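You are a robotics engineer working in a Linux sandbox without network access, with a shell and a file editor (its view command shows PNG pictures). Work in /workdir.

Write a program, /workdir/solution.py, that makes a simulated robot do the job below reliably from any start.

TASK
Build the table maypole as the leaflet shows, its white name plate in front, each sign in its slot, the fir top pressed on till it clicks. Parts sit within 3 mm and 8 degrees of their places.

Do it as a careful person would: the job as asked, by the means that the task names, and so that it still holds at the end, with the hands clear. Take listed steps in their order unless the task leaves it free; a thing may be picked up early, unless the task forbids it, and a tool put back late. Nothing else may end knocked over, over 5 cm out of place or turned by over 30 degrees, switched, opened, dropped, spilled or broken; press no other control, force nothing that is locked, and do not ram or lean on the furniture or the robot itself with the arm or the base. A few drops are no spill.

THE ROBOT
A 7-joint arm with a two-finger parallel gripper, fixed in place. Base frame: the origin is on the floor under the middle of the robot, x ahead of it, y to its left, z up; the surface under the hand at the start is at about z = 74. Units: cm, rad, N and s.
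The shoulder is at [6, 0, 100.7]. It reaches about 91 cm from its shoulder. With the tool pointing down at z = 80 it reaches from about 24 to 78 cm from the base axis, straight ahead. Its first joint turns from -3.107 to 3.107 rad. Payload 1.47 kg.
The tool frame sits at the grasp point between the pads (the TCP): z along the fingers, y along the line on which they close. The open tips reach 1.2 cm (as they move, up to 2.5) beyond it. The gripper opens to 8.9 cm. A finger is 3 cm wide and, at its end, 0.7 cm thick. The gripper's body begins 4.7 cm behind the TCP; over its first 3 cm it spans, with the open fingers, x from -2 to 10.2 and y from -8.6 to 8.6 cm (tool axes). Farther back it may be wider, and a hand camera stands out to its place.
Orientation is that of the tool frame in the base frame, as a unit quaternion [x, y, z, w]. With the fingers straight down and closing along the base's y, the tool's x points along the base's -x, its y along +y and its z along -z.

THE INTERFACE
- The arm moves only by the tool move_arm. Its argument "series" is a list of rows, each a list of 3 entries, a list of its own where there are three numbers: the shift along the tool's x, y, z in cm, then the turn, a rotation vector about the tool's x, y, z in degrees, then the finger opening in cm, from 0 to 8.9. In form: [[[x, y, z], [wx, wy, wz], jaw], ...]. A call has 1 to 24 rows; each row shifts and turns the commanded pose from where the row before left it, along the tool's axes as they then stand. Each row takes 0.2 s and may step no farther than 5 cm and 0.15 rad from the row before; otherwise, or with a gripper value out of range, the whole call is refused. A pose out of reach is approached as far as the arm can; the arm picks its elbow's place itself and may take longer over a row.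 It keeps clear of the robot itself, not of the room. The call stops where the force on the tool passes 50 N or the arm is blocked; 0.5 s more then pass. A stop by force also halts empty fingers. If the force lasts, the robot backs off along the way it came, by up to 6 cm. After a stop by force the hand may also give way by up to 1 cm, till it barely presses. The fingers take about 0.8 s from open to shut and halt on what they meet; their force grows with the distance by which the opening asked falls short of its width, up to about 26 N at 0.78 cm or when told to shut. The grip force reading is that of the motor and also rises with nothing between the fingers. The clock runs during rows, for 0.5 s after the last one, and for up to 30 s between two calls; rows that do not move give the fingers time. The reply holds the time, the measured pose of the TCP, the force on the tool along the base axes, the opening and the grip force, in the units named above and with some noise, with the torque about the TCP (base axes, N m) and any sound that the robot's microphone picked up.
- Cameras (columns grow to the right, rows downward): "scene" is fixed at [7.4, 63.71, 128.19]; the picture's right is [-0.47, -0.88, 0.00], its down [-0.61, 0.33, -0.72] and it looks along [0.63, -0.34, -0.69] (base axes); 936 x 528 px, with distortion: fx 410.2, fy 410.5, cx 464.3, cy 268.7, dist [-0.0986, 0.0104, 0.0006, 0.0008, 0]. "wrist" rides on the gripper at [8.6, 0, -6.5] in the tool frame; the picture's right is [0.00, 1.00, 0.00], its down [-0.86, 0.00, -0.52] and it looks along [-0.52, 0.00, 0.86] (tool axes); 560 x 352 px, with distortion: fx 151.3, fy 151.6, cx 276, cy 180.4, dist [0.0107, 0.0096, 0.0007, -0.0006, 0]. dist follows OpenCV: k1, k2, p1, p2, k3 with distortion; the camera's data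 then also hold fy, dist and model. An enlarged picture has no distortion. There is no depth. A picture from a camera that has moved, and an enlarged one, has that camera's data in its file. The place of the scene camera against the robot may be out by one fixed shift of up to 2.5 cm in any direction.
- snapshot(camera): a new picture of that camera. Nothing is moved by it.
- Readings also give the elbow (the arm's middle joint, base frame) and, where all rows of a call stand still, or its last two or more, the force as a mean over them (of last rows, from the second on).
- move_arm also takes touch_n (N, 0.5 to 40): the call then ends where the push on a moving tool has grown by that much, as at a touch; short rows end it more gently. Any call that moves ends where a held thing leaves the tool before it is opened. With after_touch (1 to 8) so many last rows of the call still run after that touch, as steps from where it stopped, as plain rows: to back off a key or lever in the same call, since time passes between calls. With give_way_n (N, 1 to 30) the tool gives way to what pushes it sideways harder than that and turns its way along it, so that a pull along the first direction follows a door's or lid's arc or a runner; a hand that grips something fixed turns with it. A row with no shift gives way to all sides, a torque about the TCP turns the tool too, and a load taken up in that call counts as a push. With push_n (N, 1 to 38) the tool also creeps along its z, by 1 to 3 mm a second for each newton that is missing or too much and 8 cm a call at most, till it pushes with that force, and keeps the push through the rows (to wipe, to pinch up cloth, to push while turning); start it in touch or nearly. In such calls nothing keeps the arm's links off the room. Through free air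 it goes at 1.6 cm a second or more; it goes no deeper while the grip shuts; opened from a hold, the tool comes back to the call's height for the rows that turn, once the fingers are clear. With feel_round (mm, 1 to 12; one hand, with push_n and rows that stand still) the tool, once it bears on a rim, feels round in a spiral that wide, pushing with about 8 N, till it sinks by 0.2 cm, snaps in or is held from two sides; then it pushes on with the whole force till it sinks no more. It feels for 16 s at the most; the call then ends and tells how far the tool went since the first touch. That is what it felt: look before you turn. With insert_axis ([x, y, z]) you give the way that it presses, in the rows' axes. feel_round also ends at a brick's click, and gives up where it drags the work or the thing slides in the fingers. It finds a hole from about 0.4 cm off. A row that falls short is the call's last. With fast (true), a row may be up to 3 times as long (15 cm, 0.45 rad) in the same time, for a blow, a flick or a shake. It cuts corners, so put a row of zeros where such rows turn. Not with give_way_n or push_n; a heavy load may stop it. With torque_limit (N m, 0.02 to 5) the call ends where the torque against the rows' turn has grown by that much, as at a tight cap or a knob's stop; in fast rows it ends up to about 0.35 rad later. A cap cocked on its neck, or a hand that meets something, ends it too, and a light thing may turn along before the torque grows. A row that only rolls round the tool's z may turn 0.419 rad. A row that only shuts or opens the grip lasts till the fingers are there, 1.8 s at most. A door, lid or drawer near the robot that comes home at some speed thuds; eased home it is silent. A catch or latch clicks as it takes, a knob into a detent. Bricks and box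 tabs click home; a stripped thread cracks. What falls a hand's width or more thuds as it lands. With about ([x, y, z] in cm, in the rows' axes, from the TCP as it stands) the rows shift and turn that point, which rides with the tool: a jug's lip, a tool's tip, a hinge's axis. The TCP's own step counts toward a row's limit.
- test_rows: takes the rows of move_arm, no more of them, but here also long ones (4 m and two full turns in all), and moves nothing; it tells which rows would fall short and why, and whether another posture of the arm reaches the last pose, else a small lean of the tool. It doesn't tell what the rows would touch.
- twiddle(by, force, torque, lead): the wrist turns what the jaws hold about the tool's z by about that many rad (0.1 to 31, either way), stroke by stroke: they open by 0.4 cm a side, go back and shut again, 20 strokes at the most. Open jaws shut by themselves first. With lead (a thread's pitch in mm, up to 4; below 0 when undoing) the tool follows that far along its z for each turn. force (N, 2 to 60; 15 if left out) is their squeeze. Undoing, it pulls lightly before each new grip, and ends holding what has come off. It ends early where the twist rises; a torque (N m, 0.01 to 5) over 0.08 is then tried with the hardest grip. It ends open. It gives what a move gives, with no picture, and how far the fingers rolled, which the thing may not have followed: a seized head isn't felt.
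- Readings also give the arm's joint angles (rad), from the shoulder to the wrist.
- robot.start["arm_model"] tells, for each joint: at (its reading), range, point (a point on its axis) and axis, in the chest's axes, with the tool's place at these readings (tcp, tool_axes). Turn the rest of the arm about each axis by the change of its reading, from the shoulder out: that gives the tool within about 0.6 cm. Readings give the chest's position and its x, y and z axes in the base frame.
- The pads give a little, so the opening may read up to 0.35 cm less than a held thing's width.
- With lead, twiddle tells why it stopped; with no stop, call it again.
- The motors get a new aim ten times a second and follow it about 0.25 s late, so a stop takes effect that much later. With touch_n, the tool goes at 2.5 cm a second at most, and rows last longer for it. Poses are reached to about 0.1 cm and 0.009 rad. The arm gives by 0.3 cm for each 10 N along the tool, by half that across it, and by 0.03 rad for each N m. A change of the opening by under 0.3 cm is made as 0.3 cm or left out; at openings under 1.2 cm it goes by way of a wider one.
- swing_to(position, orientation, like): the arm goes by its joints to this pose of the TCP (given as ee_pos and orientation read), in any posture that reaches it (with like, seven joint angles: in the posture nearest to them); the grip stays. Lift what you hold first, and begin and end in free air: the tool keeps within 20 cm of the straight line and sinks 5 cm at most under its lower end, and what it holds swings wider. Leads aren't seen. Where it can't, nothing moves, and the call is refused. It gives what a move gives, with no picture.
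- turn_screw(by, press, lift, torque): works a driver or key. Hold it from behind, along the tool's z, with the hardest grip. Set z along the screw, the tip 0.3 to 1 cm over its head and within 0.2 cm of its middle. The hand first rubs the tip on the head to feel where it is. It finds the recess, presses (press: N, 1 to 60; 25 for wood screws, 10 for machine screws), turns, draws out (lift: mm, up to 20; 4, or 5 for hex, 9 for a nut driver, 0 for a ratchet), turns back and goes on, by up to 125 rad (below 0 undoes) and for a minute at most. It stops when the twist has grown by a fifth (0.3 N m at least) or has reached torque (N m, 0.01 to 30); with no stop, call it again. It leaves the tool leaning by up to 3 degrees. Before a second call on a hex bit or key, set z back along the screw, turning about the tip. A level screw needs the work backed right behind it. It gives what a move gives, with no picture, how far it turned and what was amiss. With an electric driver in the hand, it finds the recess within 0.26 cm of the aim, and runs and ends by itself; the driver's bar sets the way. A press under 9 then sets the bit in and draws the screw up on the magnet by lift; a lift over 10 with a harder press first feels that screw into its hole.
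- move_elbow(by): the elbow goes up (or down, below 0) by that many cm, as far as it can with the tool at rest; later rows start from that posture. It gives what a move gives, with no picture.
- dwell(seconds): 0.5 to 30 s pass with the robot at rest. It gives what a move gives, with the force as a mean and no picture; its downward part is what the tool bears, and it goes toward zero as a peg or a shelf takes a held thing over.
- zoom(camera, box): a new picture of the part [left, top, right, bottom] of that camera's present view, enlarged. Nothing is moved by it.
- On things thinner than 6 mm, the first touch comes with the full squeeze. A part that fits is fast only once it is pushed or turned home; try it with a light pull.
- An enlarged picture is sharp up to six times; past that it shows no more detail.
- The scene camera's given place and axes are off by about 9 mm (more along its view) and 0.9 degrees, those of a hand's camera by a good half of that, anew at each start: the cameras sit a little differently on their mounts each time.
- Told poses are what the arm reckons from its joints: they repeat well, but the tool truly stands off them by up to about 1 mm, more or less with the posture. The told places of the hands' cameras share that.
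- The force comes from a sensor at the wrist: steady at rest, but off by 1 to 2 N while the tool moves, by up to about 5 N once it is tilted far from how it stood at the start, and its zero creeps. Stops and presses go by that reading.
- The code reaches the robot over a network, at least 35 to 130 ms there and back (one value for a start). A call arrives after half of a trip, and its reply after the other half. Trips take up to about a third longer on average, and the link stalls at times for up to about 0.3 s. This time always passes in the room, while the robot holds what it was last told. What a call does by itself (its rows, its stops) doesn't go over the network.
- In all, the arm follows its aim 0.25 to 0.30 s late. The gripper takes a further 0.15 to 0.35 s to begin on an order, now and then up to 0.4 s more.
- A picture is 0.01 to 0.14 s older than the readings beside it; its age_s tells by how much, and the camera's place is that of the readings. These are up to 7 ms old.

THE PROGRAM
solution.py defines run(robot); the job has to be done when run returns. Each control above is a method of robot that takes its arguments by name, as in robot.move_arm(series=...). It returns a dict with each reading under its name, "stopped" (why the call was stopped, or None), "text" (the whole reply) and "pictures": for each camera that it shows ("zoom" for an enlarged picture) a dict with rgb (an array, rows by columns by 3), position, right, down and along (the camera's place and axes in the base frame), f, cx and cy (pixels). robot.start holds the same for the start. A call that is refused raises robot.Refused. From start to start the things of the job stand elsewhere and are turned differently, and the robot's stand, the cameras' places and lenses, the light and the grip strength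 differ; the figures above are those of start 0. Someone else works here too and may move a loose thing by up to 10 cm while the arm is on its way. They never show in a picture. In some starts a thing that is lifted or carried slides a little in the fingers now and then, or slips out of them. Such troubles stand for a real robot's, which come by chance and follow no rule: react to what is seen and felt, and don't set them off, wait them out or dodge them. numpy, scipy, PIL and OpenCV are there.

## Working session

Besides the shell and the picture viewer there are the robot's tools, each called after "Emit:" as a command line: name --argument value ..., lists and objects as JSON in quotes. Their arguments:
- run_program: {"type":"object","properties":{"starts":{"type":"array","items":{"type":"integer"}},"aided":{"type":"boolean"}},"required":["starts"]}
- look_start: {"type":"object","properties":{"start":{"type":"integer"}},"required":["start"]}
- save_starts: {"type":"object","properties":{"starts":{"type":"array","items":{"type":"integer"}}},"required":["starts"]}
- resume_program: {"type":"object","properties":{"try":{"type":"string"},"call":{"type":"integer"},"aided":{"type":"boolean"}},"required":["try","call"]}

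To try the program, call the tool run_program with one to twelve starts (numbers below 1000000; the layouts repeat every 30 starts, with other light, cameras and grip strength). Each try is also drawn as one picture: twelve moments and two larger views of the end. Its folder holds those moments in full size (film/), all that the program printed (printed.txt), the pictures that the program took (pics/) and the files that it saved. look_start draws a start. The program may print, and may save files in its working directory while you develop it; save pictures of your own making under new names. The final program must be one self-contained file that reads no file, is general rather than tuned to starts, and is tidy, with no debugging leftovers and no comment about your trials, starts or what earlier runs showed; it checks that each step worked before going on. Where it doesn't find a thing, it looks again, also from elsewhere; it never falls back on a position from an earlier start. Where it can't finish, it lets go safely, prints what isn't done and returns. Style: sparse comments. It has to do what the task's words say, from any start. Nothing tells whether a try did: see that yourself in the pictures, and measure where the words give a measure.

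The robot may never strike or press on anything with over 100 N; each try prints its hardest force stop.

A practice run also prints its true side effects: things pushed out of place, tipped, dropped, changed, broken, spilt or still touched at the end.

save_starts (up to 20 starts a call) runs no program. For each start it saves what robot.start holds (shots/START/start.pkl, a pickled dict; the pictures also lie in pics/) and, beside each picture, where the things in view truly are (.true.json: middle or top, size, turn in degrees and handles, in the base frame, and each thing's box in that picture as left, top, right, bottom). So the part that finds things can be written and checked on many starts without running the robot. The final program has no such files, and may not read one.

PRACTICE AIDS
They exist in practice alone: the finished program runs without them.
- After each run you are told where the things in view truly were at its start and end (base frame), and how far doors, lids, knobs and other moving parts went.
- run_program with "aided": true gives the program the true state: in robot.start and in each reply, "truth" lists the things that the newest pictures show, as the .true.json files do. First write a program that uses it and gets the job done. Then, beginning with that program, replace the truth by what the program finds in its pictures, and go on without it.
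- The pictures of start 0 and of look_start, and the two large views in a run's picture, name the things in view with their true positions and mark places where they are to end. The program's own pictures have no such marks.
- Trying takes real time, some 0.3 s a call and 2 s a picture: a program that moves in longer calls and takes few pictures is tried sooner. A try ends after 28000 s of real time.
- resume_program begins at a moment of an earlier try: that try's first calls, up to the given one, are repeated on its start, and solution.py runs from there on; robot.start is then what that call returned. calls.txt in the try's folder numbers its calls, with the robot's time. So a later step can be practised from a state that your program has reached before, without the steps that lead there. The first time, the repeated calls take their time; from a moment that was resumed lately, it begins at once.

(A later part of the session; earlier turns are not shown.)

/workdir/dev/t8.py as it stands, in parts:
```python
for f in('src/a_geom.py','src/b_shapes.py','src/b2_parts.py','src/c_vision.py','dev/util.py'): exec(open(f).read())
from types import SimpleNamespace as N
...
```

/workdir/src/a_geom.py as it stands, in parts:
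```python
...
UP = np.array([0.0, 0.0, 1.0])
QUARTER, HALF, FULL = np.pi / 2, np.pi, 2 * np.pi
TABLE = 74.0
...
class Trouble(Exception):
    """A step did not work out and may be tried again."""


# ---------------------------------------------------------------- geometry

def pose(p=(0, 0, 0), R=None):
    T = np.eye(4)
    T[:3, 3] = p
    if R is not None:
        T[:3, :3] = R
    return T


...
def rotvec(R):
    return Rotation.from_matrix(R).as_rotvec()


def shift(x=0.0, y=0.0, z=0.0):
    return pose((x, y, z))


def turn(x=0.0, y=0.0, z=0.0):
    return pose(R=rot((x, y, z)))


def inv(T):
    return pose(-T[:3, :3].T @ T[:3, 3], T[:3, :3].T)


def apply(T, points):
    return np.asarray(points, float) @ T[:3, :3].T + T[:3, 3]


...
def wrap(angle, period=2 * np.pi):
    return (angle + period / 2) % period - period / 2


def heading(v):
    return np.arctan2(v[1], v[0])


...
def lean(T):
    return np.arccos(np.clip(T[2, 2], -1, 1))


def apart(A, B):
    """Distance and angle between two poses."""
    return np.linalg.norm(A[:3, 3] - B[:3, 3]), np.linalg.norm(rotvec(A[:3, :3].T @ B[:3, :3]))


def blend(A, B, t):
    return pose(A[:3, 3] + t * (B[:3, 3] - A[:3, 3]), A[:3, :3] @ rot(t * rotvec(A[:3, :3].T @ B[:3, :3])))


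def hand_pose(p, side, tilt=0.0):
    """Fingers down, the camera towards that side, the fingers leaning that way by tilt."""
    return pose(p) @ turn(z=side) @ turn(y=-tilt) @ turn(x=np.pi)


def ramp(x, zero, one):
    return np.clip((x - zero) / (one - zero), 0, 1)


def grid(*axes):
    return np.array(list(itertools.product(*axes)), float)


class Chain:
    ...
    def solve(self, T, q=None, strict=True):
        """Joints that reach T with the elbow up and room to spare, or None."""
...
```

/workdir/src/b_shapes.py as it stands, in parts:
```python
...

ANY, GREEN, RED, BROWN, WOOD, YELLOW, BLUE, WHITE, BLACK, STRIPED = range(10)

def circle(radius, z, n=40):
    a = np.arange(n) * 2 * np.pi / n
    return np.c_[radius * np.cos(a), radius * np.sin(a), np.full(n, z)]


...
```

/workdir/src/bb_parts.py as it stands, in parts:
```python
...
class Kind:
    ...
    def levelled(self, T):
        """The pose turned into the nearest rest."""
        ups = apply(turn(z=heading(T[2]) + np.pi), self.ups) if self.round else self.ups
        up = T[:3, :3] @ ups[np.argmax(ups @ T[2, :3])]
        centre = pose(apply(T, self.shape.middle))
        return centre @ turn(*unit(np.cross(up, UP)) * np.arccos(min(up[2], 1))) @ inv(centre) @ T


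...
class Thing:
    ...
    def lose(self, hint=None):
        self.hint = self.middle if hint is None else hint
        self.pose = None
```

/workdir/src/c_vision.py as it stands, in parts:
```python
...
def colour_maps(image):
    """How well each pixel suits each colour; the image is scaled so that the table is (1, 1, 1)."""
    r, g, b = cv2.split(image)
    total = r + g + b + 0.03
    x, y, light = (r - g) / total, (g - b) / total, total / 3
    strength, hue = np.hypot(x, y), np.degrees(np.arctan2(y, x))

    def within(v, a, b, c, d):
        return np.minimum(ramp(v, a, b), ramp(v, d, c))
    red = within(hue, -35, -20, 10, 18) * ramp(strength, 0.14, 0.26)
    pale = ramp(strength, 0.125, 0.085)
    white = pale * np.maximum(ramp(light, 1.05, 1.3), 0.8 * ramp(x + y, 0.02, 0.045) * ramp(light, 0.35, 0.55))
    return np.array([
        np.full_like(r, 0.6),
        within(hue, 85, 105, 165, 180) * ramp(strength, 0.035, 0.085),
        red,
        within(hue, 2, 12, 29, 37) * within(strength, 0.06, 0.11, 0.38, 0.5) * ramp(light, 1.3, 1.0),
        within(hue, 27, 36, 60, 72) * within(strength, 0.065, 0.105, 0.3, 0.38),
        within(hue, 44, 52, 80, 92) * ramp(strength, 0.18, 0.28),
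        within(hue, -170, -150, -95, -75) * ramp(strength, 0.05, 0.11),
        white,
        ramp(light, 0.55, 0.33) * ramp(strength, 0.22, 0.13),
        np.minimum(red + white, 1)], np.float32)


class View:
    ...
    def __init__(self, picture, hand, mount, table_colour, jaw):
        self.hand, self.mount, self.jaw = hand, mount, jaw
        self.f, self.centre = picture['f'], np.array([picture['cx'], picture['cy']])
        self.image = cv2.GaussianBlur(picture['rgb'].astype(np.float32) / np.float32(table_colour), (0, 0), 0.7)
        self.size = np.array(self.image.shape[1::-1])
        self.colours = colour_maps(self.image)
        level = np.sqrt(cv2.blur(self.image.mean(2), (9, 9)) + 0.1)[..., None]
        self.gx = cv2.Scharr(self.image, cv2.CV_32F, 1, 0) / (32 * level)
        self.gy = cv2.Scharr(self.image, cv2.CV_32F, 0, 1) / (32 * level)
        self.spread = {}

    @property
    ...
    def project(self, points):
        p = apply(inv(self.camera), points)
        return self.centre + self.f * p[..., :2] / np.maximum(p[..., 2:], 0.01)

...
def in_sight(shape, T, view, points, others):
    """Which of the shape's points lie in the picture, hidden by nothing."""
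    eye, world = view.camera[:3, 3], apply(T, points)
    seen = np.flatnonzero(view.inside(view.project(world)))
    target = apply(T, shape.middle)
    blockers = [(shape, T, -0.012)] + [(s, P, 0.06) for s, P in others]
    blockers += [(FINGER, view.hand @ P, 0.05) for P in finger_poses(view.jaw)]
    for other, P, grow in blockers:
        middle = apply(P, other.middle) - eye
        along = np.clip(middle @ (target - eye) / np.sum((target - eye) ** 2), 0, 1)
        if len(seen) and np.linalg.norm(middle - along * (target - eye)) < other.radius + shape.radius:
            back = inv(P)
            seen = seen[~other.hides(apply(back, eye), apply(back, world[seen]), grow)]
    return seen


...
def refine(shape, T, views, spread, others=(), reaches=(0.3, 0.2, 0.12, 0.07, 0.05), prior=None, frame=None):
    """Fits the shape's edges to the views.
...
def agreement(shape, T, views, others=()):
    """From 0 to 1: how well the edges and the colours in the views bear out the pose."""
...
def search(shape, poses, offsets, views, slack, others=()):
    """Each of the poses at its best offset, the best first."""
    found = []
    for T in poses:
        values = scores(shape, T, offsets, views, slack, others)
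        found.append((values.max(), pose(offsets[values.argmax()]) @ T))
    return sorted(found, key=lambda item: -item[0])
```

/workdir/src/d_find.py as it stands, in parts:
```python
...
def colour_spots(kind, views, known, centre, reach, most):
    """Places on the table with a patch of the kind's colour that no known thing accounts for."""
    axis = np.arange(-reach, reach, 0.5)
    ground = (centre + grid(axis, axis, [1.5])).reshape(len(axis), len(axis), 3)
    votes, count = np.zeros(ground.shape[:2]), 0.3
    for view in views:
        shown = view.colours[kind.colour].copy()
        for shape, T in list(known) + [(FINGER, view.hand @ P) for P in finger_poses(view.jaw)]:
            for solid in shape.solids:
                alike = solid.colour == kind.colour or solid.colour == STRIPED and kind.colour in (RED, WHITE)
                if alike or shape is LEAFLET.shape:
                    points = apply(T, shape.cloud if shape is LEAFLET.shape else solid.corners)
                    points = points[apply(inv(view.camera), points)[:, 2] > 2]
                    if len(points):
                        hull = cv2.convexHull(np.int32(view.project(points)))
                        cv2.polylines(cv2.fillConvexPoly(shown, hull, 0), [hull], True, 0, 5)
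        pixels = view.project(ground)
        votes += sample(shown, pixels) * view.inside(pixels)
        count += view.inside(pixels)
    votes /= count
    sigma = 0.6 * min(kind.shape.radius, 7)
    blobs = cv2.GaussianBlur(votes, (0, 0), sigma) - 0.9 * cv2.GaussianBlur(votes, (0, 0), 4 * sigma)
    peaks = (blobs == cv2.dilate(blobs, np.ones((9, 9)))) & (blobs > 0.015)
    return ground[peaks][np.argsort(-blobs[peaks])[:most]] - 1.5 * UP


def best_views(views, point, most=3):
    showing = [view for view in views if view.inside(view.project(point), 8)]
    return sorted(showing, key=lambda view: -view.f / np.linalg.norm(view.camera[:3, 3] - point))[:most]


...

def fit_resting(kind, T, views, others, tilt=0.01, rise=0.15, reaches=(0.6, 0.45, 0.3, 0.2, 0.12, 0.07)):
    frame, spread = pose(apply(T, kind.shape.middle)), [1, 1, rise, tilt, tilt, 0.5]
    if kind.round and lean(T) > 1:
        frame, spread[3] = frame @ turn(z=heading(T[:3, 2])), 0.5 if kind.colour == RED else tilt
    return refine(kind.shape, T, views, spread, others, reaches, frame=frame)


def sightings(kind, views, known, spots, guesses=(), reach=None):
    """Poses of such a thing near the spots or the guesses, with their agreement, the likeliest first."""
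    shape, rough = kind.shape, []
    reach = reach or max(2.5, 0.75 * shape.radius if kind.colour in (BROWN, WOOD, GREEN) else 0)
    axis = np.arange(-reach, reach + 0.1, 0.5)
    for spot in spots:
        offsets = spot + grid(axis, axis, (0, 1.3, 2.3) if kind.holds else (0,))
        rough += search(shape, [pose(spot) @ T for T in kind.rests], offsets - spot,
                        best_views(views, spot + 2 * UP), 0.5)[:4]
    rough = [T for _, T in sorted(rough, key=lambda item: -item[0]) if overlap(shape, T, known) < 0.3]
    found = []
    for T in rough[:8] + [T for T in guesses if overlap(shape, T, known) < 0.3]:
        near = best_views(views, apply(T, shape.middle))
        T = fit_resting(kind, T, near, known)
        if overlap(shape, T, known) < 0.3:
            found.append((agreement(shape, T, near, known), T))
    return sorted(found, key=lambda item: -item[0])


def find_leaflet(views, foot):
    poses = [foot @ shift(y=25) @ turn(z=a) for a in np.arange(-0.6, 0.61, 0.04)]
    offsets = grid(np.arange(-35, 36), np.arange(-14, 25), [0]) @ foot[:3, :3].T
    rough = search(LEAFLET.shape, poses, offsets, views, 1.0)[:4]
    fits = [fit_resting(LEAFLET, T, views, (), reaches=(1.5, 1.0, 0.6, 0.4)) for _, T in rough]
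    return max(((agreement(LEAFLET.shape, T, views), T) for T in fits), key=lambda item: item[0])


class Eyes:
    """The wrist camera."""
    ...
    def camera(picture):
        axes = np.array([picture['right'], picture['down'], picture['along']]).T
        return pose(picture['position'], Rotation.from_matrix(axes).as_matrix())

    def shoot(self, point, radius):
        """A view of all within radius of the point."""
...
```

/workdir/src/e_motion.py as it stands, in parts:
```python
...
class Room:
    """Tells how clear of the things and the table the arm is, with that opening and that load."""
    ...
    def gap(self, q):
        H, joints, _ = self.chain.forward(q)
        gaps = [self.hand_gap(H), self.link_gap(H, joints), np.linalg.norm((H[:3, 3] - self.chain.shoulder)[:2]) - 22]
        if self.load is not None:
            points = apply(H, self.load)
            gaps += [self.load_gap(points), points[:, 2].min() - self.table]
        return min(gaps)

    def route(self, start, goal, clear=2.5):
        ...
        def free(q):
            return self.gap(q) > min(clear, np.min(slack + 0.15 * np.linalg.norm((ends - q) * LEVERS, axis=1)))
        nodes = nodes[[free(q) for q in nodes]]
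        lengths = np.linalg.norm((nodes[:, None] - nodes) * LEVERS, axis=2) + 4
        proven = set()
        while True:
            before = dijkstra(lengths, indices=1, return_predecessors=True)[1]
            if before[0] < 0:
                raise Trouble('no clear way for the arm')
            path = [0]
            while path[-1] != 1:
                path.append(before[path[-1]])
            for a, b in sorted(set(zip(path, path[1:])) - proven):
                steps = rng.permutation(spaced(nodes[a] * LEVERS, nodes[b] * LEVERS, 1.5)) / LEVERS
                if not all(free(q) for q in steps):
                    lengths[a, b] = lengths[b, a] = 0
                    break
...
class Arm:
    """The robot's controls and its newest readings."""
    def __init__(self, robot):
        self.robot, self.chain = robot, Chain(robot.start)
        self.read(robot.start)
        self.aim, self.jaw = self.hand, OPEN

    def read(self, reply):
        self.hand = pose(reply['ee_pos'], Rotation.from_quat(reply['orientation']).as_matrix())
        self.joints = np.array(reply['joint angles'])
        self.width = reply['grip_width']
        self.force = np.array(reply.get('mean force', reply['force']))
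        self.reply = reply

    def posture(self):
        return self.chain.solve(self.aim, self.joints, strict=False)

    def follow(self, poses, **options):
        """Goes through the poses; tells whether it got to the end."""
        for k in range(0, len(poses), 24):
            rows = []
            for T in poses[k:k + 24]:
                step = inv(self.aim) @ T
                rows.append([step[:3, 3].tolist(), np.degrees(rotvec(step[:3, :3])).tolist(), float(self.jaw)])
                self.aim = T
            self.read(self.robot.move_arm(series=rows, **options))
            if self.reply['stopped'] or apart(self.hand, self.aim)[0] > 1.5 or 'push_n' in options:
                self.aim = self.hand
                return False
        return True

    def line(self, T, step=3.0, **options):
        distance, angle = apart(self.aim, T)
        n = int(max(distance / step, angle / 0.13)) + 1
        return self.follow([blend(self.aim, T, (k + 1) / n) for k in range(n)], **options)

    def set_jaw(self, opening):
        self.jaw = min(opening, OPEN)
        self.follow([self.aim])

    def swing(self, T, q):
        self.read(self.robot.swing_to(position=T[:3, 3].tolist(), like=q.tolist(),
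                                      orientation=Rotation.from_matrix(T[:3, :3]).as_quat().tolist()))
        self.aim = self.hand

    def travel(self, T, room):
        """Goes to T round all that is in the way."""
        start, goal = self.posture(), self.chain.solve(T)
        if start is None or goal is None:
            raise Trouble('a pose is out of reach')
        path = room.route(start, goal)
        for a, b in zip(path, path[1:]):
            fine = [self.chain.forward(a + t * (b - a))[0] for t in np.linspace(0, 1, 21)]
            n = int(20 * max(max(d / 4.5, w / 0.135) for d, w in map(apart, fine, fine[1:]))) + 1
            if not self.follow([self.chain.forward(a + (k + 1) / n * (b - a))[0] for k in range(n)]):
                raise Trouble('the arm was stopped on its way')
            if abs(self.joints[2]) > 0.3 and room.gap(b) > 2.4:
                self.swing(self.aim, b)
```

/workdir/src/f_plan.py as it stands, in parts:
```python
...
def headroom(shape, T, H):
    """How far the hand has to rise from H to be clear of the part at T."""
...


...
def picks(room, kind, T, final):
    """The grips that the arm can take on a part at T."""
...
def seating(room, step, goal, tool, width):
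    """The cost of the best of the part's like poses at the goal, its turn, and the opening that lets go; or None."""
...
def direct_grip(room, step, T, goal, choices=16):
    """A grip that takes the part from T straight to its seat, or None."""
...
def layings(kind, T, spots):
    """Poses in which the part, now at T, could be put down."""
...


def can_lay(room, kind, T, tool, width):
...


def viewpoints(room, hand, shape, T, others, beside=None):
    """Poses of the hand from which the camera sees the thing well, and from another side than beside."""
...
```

```bash
cd /workdir && python3 - <<'E'
s=open('src/b_shapes.py').read()
s=s.replace("BLACK, STRIPED = range(10)","BLACK, STRIPED, BARE = range(11)")
open('src/b_shapes.py','w').write(s)
s=open('src/c_vision.py').read()
s=s.replace("np.minimum(red + white, 1)], np.float32)","np.minimum(red + white, 1),\n        ramp(strength, 0.075, 0.04) * ramp(light, 0.25, 0.4)], np.float32)")
open('src/c_vision.py','w').write(s)
s=open('src/d_find.py').read()
s=s.replace("def fit_resting(",'''def bareness(points, views):
    """How much of the plain table top the views show at the points."""
    values = [np.zeros(1)]
    for view in views:
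        pixels = view.project(points)
        u, v = pixels[view.inside(pixels)].astype(int).T
        values.append(view.colours[BARE, v, u])
    return np.concatenate(values).mean()


def fit_resting(''')
s=s.replace('''    return ground[peaks][np.argsort(-blobs[peaks])[:most]] - 1.5 * UP
''','''    spots = ground[peaks][np.argsort(-blobs[peaks])] - 1.5 * UP
    around = np.vstack([circle(kind.shape.radius + extra, 0) for extra in (2, 5, 8)])
    return [spot for spot in spots[:40] if bareness(spot + around, views) > 0.25][:most]
''')
s=s.replace('''            found.append((agreement(shape, T, near, known), T))''','''            around = apply(T, shape.middle) + circle(0.6 * shape.radius + 3, -1)
            found.append((agreement(shape, T, near, known) * min(0.75 + 0.6 * bareness(around, near), 1), T))''')
s=s.replace('''        offsets = spot + grid(axis, axis, (0, 1.3, 2.3) if kind.holds else (0,))
        rough += search(shape, [pose(spot) @ T for T in kind.rests], offsets - spot,
                        best_views(views, spot + 2 * UP), 0.5)[:4]''','''        rough += search(shape, [pose(spot) @ T for T in kind.rests], offsets, best_views(views, spot + 2 * UP), 0.5)[:4]''').replace('''    for spot in spots:
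        rough''','''    offsets = grid(axis, axis, (0, 1.3, 2.3) if kind.holds else (0,))
    for spot in spots:
        rough''')
open('src/d_find.py','w').write(s)
s=open('src/e_motion.py').read()
s+='''
    def settle(self, T, point):
        """Goes to T, and then trims the place of that point of the tool's frame."""
        self.line(T, step=1.0, touch_n=6)
        for _ in range(5):
            error = apply(T, point) - apply(self.hand, point)
            if np.linalg.norm(error * (1, 1, 0.4)) < 0.04 or np.linalg.norm(error) > 0.6:
                break
            self.line(pose(0.8 * error) @ self.aim)
'''
open('src/e_motion.py','w').write(s)
E
cat > src/g_job.py <<'E'


# ---------------------------------------------------------------- keeping track of the things

class Bench:
    """Knows where the things are, and looks for them with the arm."""

    def __init__(self, robot):
        self.arm = Arm(robot)
        self.eyes = Eyes(robot, self.arm)
        self.table = TABLE
        kinds = [FOOT, LEAFLET, HOLDER, *SIGNS, TIP, BOARD, SECTION, SECTION, LONG_ARM, SHORT_ARM, LARGE_WREATH,
                 SMALL_WREATH, FIR_TOP]
        self.things = [Thing(kind) for kind in kinds]
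        self.foot, self.leaflet, self.holder = self.things[:3]
        self.built = [self.foot]
        self.held, self.in_hand = None, None

    def known(self, *but):
        return [(t.shape, t.pose) for t in self.things if t.pose is not None and t is not self.held and t not in but]

    def room(self, *but):
        load = apply(self.in_hand, self.held.shape.cloud) if self.held else None
        return Room(self.arm.chain, self.table, self.known(*but), self.arm.width, load)

    def go(self, H):
        self.arm.travel(H, self.room())

    def go_first(self, poses):
        """Goes to the first of the poses that the arm can get to; tells whether there was one."""
        room = self.room()
        for H in poses:
            q = self.arm.chain.solve(H)
            if q is not None and room.gap(q) > 1.5:
                try:
                    self.arm.travel(H, room)
                    return True
                except NoWay:
                    pass
        return False

    def look_down(self, spot, height, radius):
        """A list with one view of the table round the spot, from as nearly above as the arm gets."""
        side = self.arm.chain.bearing(spot)
        poses = [hand_pose(spot, side, slant) @ shift(z=-height - extra) @ turn(y=0.15) @ shift(-8.6, 0, 6.5)
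                 for extra in (0, 8) for slant in (0, 0.15, 0.3, -0.15, 0.45, -0.3, 0.6, 0.75)]
        return [self.eyes.shoot(spot, radius)] if self.go_first(poses) else []

    def overview(self, bearing):
        views = []
        for radius, height, tilt in ((38, 46, 0.5), (50, 42, 0.35)):
            p = self.arm.chain.shoulder * (1, 1, 0) + apply(turn(z=bearing), (radius, 0, self.table + height))
            H = hand_pose(p, bearing, tilt)
            self.arm.swing(H, self.arm.chain.solve(H))
            views.append(self.eyes.shoot(p, 100))
        return views

    def find_foot(self):
        """Finds the foot and the leaflet from high up."""
        arm = self.arm
        arm.line(shift(z=max(0.0, self.table + 38 - arm.hand[2, 3])) @ arm.hand)
        first = arm.chain.bearing(arm.hand[:3, 3])
        for bearing in np.clip(first + np.array([0, 0.8, -0.8, 1.6, -1.6]), -1.8, 1.8):
            views = self.overview(bearing)
            centre = np.r_[arm.hand[:2, 3], self.table]
            found = sightings(FOOT, views, (), colour_spots(FOOT, views, (), centre, 70, 6))
            note('foot', [round(a, 2) for a, _ in found])  #DEV
            if found and found[0][0] > 0.55:
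                foot = found[0][1]
                views += self.overview(arm.chain.bearing(foot[:3, 3]))
                foot = sightings(FOOT, views[2:], (), [np.r_[foot[:2, 3], self.table]])[0][1]
                score, leaflet = find_leaflet(views, foot)
                note('leaflet', score)  #DEV
                if score > 0.45:
                    self.foot.pose, self.leaflet.pose = foot, leaflet
                    return views[2:]
        raise Trouble('the foot and the leaflet are not to be seen')

    def calibrate(self, overviews):
        target = apply(self.foot.pose, (0, 0, 2.4))
        side, views = self.arm.chain.bearing(target), []
        for roll, tilt, back in ((0, 0.1, 24), (0, 0.45, 12), (0, -0.3, 12), (1.4, -0.4, 12), (1.7, 0.1, 10),
                                 (-1.4, -0.4, 12), (-1.7, 0.1, 10)):
            if self.go_first(hand_pose(target, side + roll, share * tilt) @ shift(-5, 0, -back - extra)
                             for share, extra in ((1, 0), (0.6, 3), (0.3, 8), (0, 14))):
                views.append(self.eyes.shoot(target, 8.5))
        self.foot.pose = self.eyes.calibrate(overviews + views, FOOT.levelled(self.foot.pose))
        self.table = self.foot.pose[2, 3]
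        self.leaflet.pose = fit_resting(LEAFLET, self.leaflet.pose, overviews, (), rise=0.5, reaches=(1.5, 1, 0.5))

    def survey(self, offset=0.0):
        """Views of the whole work area."""
        spots = [(-14, 16), (-40, 16), (-40, -5), (-14, -5), (14, -5), (40, -5), (40, 16), (14, 16)]
        return [view for x, y in spots
                for view in self.look_down(apply(self.foot.pose, (x + offset, y - offset / 2, 0)), 44, 21)]

    def find(self, thing, views, centre, reach):
        """Looks for the thing in the views, on the table within reach of the centre."""
        kind, known, found = thing.kind, self.known(thing), []
        if kind in SIGNS and self.holder.pose is not None:
            found = sightings(kind, views, known, (), [self.holder.pose @ slot for slot in HOLDER_SLOTS])
            found = [(score + 0.25, T) for score, T in found]
        if not found or found[0][0] < 0.65:
            spots = colour_spots(kind, views, known, np.r_[centre[:2], self.table], reach, 6)
            found += sightings(kind, views, known, spots)
        score, T = max(found, key=lambda item: item[0], default=(0, None))
        if score > 0.4:
            backwards = kind is HOLDER and T[:3, 0] @ self.foot.pose[:3, 0] < 0
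            thing.pose = T @ turn(z=HALF * backwards)
        report('find', thing, score)  #DEV

    def take_stock(self):
        self.calibrate(self.find_foot())
        views = []
        for offset in (0, 8):
            if any(thing.pose is None for thing in self.things):
                views += self.survey(offset)
                for thing in self.things:
                    if thing.pose is None:
                        self.find(thing, views, self.foot.middle, 62)

    def close_views(self, thing):
        views, others = [], self.known(thing)
        for _ in range(2):
            beside = views[0].camera[:3, 3] if views else None
            poses = viewpoints(self.room(), self.arm.aim, thing.shape, thing.pose, others, beside)
            if self.go_first(itertools.islice(poses, 6)):
                views.append(self.eyes.shoot(thing.middle, thing.shape.radius + 2))
        return views

    def inspect(self, thing):
        """Measures a loose thing from two sides; tells whether it is there."""
        kind, others = thing.kind, self.known(thing)
        views = self.close_views(thing)
        starts = [thing.pose]
        if kind in (SECTION, TIP):
            starts += [thing.pose @ turn(z=k * FULL / 5) for k in range(1, 5)]
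        fits = [fit_resting(kind, T, views, others, tilt=0.1, rise=0.5) for T in starts]
        score, T = max(((agreement(kind.shape, T, views, others), T) for T in fits), key=lambda item: item[0])
        if apart(kind.levelled(T), T)[1] < 0.05:
            T = fit_resting(kind, kind.levelled(T), views, others, tilt=0.001, reaches=(0.12, 0.07, 0.05))
        thing.pose = T
        report('inspect', thing, score)  #DEV
        return score > 0.45

    def locate(self, thing):
        """Makes sure of a loose thing's place, and looks ever farther afield if it is not there."""
        for round_ in range(4):
            if thing.pose is not None:
                if self.inspect(thing):
                    return
                thing.lose()
            if round_ == 0 and thing.hint is not None:
                centre, reach = np.r_[thing.hint[:2], self.table], 20
                across = apply(turn(z=self.arm.chain.bearing(centre)), [(4, 7, 0), (-6, 0, 0), (4, -7, 0)])
                views = [view for offset in across for view in self.look_down(centre + offset, 36, 19)]
            elif round_ < 3:
                centre, reach, views = self.foot.middle, 62, self.survey(8.0 * round_ - 12)
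            else:
                break
            self.find(thing, views, centre, reach)
        raise Lost('the %s is nowhere to be seen' % thing.kind.name)


# ---------------------------------------------------------------- building

class Builder(Bench):
    def goal(self, step):
        """Where the step's part belongs, on the maypole as it stands."""
        T = self.built[step.on].pose @ step.seat
        if step.kind in SIGNS:
            return self.facing(self.built[step.on].pose, HALF) @ step.seat
        T = self.facing(T, QUARTER)
        return T @ turn(z=np.clip(wrap(heading(self.foot.pose[:3, 0]) - heading(T[:3, 0])), -0.035, 0.035))

    def facing(self, T, period):
        """The like pose that is turned as the foot is."""
        return T @ turn(z=period * np.round((heading(self.foot.pose[:3, 0]) - heading(T[:3, 0])) / period))

    def check_hold(self):
        if abs(self.arm.width - self.hold.width) > 0.4:
            raise Trouble('the %s is not in the fingers as it should be' % self.held.kind.name)

    def take(self, part, grip):
        arm, kind, shape = self.arm, part.kind, part.shape
        rise = shift(z=headroom(shape, part.pose, part.pose @ grip.tool))
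        arm.set_jaw(grip.opening)
        self.go(rise @ part.pose @ grip.tool)
        others, views, before = self.known(part), [], part.pose
        for _ in range(2):
            views.append(self.eyes.shoot(part.middle, min(shape.radius, 6) + 1))
            part.pose = refine(shape, part.pose, views, [0.1, 0.1, 0.02, 0.001, 0.001, 0.02], others,
                               (0.2, 0.12, 0.07, 0.05), before)
            score = agreement(shape, part.pose, views[-1:], others)
            report('take', part, score)  #DEV
            if score < 0.4:
                raise Trouble('the %s is no longer where it was' % kind.name)
            H = part.pose @ grip.tool
            arm.settle(H, 1.5 * UP)
            if apart(arm.hand, H)[0] > 0.4:
                raise Trouble('the fingers met something at the %s' % kind.name)
        arm.set_jaw(0)
        self.held, self.hold, self.in_hand = part, grip.hold, inv(arm.hand) @ part.pose
        self.in_hand[1, 3] -= apply(self.in_hand, grip.hold.point)[1]
        self.check_hold()
        if not arm.line(shift(z=4) @ arm.aim, step=0.8, touch_n=15):
            raise Trouble('the %s does not lift' % kind.name)
        self.look_in_hand()

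    def look_in_hand(self):
        """Measures how the part sits in the fingers."""
        self.check_hold()
        shape = self.held.shape
        view = self.eyes.shoot(apply(self.arm.hand @ self.in_hand, shape.middle), min(shape.radius, 7) + 1)
        T = view.hand @ self.in_hand
        frame = view.hand @ pose(apply(self.in_hand, self.hold.point))
        free = refine(shape, T, [view], [0.3, 0.1, 0.3, 0.01, 0.1, 0.1], frame=frame)  #DEV
        fit = refine(shape, T, [view], [0.02, 0.05, 0.01, 0.002, 0.005, 0.02], reaches=(0.15, 0.1, 0.06, 0.05), frame=frame)
        note('  in hand', delta(frame, T, fit), delta(frame, T, free), np.round([agreement(shape, P, [view]) for P in (T, fit, free)], 2))  #DEV
        self.in_hand = inv(view.hand) @ fit

    def let_go(self, opening, rise):
        arm, part = self.arm, self.held
        part.pose = arm.hand @ self.in_hand
        arm.set_jaw(opening)
        self.held = None
        arm.line(shift(z=rise) @ arm.aim, step=1.0)

    def lay(self, T):
        """Puts the held part down at T."""
        arm, part = self.arm, self.held
        self.go(shift(z=4) @ T @ inv(self.in_hand))
        arm.line(shift(z=-4.6) @ arm.aim, step=0.3, touch_n=3)
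        self.let_go(self.hold.width + 1.4, headroom(part.shape, T, arm.hand))

    def free_spots(self, part):
        """Free places on the table between the things, within easy reach."""
        cloud = self.room(part).cloud[:-1]
        spots = apply(self.foot.pose, grid(np.arange(-44, 45, 2), np.arange(-20, 31, 2), [0]))
        space = cKDTree(cloud[:, :2]).query(spots[:, :2])[0] - part.shape.radius
        inside = self.area.find_simplex((spots[:, None] + circle(3, 0, 6))[..., :2]).min(1) >= 0
        radius = np.linalg.norm((spots - self.arm.chain.shoulder)[:, :2], axis=1)
        cost = np.abs(radius - 50) / 4 - np.minimum(space, 9)
        chosen = []
        for k in np.argsort(cost):
            if inside[k] and space[k] > 1 and all(np.linalg.norm(spots[k] - spot) > 8 for spot in chosen):
                chosen.append(spots[k])
        return chosen[:5]

    def fetch(self, part, step):
        """Takes the part so that it can go on its seat; tells False if it had to be laid anew first."""
        self.locate(part)
        room, goal = self.room(part), self.goal(step)
        grip = direct_grip(room, step, part.pose, goal)
        if grip:
            note('  grip', round(grip.cost, 2), grip.opening, 'tilt', round(np.degrees(np.arcsin(grip.tool[2, 0]))))  #DEV
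            self.take(part, grip)
            return True
        usable = sorted(itertools.islice(picks(room, part.kind, part.pose, final=False), 24), key=lambda g: g.cost)
        for T in layings(part.kind, part.pose, self.free_spots(part)):
            grip = next((g for g in usable if can_lay(room, part.kind, T, g.tool, g.hold.width)), None)
            if grip and direct_grip(room, step, T, goal, 1):
                note('  relay', T[:3, 3], lean(T))  #DEV
                self.take(part, grip)
                self.lay(T)
                return False
        raise Trouble('the hand cannot get at the %s' % part.kind.name)

    def sight_seat(self, step, spin):
        """Measures, from both sides of the way down, the part that the held one goes on."""
        mate, views = self.built[step.on], []
        H = self.goal(step) @ spin @ inv(self.in_hand)
        mouth = apply(self.goal(step), step.depth * UP)
        for side in (1, -1):
            if self.go_first(shift(z=step.depth + up) @ H @ shift(y=side * out) for out, up in ((4, 4), (2.5, 4), (3, 8))):
                views.append(self.eyes.shoot(mouth - UP, 6.5))
        others = self.known(mate)
        for view in views:
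            view.load = self.held.shape, self.in_hand
        fit = refine(mate.shape, mate.pose, views, [0.15, 0.15, 0.03, 0.001, 0.003, 0.02], others)
        score = agreement(mate.shape, fit, views, others)
        note('  mate', delta(self.foot.pose, mate.pose, fit), round(score, 2))  #DEV
        if score < 0.4:
            raise Trouble('the %s is not where it was' % mate.kind.name)
        mate.pose = fit

    def insert(self, step):
        """Lowers the held part onto its seat, by touch."""
        arm, kind = self.arm, step.kind
        seat = seating(self.room(), step, self.goal(step), inv(self.in_hand), self.hold.width)
        if not seat:
            raise Trouble('the %s cannot be set in this grip' % kind.name)
        _, spin, opening = seat
        self.sight_seat(step, spin)
        goal = self.goal(step) @ spin
        self.go(shift(z=step.depth + 3) @ goal @ inv(self.in_hand))

        def height():
            return (inv(goal) @ arm.hand @ self.in_hand)[2, 3]
        for k, offset in enumerate([(0, 0, 0)] * 3 + list(circle(0.12, 0, 6)) + list(circle(0.24, 0, 10))):
            if k % 3 == 0:
                self.look_in_hand()
            arm.settle(pose(offset) @ shift(z=step.depth + 0.3) @ goal @ inv(self.in_hand), self.in_hand[:3, 3])
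            arm.line(shift(z=-1.0) @ arm.aim, step=0.12, touch_n=2.5)
            note('  peck', k, (inv(goal) @ arm.hand @ self.in_hand)[:3, 3] - step.depth * UP, arm.force)  #DEV
            if height() < step.depth - 0.45:
                break
            arm.line(shift(z=step.depth + 0.4 - height()) @ arm.aim)
        else:
            raise Trouble('the %s does not find its seat' % kind.name)
        for force in (4, 6, 9):
            if height() > 0.12 + 0.25 * (kind is FIR_TOP):
                arm.line(shift(z=-height() - 0.05) @ arm.aim, step=0.25, touch_n=force)
                note('  down', (inv(goal) @ arm.hand @ self.in_hand)[:3, 3], arm.force)  #DEV
        if kind is FIR_TOP:
            self.press()
        self.let_go(opening, headroom(kind.shape, goal, arm.hand))

    def press(self):
        """Presses straight down till it clicks."""
        arm, start = self.arm, self.arm.hand
        for _ in range(24):
            arm.follow([shift(z=-0.15) @ arm.aim] * 3, slack=4)
            note('  press', arm.hand[:3, 3] - start[:3, 3], arm.force, arm.reply.get('heard'))  #DEV
            if arm.clicked or arm.force[2] > 42 or start[2, 3] - arm.hand[2, 3] > 0.9:
                break
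        arm.follow([blend(arm.aim, arm.hand, t) for t in (0.3, 0.6, 1)])

    def verify(self, part, step):
        """Looks whether the part sits on its seat."""
        others, goal = self.known(part), self.goal(step)
        goal = goal @ turn(z=np.round(heading((inv(goal) @ part.pose)[:3, 0]) * part.kind.folds / FULL) * FULL / part.kind.folds)
        views = self.close_views(part)
        fits = [refine(part.shape, T, views, [0.2, 0.2, 0.2, 0.003, 0.003, 0.05], others) for T in (goal, part.pose)]
        score, part.pose = max(((agreement(part.shape, T, views, others), T) for T in fits), key=lambda item: item[0])
        distance, angle = apart(part.pose, goal)
        report('verify', part, score, delta(goal, goal, part.pose))  #DEV
        if score < 0.4 or distance > 0.25 or angle > 0.12:
            raise Trouble('the %s does not sit on its seat' % part.kind.name)

    def recover(self):
        """Gets the hand clear after a mishap."""
        arm = self.arm
        if self.held and arm.width < 0.3:
            self.held.lose(arm.hand[:3, 3])
            self.held = None
        for _ in range(6):
            q = arm.posture()
            if q is not None and self.room().gap(q) > 2.4:
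                break
            arm.line(shift(z=2.5) @ arm.aim, step=0.8, touch_n=15)

    def add(self, step):
        loose = [t for t in self.things if t.kind is step.kind and t not in self.built]
        part = max(loose, key=lambda t: 0 if t.pose is None else apply(t.pose, t.shape.corners)[:, 2].min())
        for _ in range(8):
            try:
                if self.held or self.fetch(part, step):
                    self.insert(step)
                    self.verify(part, step)
                    self.built.append(part)
                    return
            except Lost:
                raise
            except Trouble as trouble:
                print('Trying again:', trouble)
                self.recover()
        raise Trouble('the %s would not go on' % step.kind.name)

    def build(self):
        self.take_stock()
        self.area = Delaunay(np.vstack([apply(T, shape.corners)[:, :2] for shape, T in self.known()]))
        for step in STEPS:
            note('STEP', step.kind.name)  #DEV
            self.add(step)


def run(robot):
    builder = Builder(robot)
    try:
        builder.build()
        print('The maypole is built.')
    except Trouble as trouble:
        print('Stopped:', trouble)
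E
python3 - <<'E'
s=open('src/a_geom.py').read()
s=s.replace('''tried again."""
''','''tried again."""


class NoWay(Trouble):
    """The arm cannot get there; it has not moved."""


class Lost(Trouble):
    """A part was looked for everywhere in vain."""
''')
open('src/a_geom.py','w').write(s)
s=open('src/e_motion.py').read()
s=s.replace("raise Trouble('no clear way","raise NoWay('no clear way").replace("raise Trouble('a pose is out","raise NoWay('a pose is out")
s=s.replace("def follow(self, poses, **options):","def follow(self, poses, slack=1.5, **options):").replace("[0] > 1.5 or 'push_n' in options:","[0] > slack:")
s=s.replace("        self.read(robot.start)\n","        self.clicked = False\n        self.read(robot.start)\n").replace("        self.reply = reply\n","        self.clicked |= any(sound in str(reply.get('heard')) for sound in ('snap', 'click'))\n        self.reply = reply\n")
open('src/e_motion.py','w').write(s)
s=open('src/c_vision.py').read()
s=s.replace("        self.spread = {}\n","        self.spread, self.load = {}, None\n").replace("    for other, P, grow in blockers:","    if view.load:\n        blockers.append((view.load[0], view.hand @ view.load[1], 0.15))\n    for other, P, grow in blockers:")
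open('src/c_vision.py','w').write(s)
E
cat > dev/harness.py <<'E'


# ---- dev harness
import pickle, time, traceback
np.set_printoptions(precision=2, suppress=True, linewidth=200)
class Tap:
    def __init__(s, robot):
        s.r = robot; s.Refused = robot.Refused; s.start = robot.start; s.log = [('start', {}, s.strip(robot.start))]; s.truth = []; s.t = 0
    def strip(s, o):
        return dict(o, pictures={c: {k: v for k, v in p.items() if k != 'rgb'} for c, p in (o.get('pictures') or {}).items()})
    def __getattr__(s, name):
        def call(**kw):
            o = getattr(s.r, name)(**kw); s.log.append((name, kw, s.strip(o))); s.t = o.get('t', s.t)
            if o.get('truth') and name == 'zoom': s.truth = o['truth']
            if o.get('heard') or o.get('stopped') and 'as much as was asked' not in o['stopped']: note('!!', name, o.get('stopped'), o.get('heard'), o.get('ee_pos'), o.get('grip_width'))
            return o
        return call
def note(*a): print('[%d %.0fs]' % (len(TAP.log) - 1, TAP.t), *a)
def delta(frame, A, B):
    D = inv(frame) @ B @ inv(A) @ frame
    return '(%.2f %.2f %.2f|%.1f %.1f %.1f)' % (*D[:3, 3], *np.degrees(rotvec(D[:3, :3])))
def report(tag, thing, score, *more):
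    text = ''
    if thing.pose is not None:
        text = '%s lean %.0f yaw %.0f' % (thing.middle, np.degrees(lean(thing.pose)), np.degrees(heading(thing.pose[:3, 0])))
        L = [t for t in TAP.truth if thing.kind.name in t['name']]
        if L and tag != 'find':
            t = min(L, key=lambda t: np.linalg.norm(thing.middle - t['centre'])); text += ' err %s yaw %s tilt %s' % (thing.middle - t['centre'], t['yaw'], t['tilt'])
    note(' ', tag, thing.kind.name, '%.2f' % score, text, *more)
_run = run
def run(robot):
    global TAP
    TAP = Tap(robot); t0 = time.process_time()
    try: _run(TAP)
    except Exception: print('CRASH', traceback.format_exc())
    note('cpu', round(time.process_time() - t0))
    if not getattr(robot, 'replay', False):
        pickle.dump(TAP.log, open('log.pkl', 'wb')); print(' ' * 2500)
E
cat > dev/build.py <<'E'
import glob,sys
s=''.join(open(f).read() for f in sorted(glob.glob('src/*.py')))
if 'final' in sys.argv: s=''.join(l for l in s.splitlines(True) if not l.rstrip().endswith('#DEV'))
else: s+=open('dev/harness.py').read()+''.join(open(f).read() for f in sys.argv[1:])
open('solution.py','w').write(s); compile(s,'solution.py','exec'); print(len(s.splitlines()),'lines')
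E
python3 dev/build.py
```

```text
1541 lines
```

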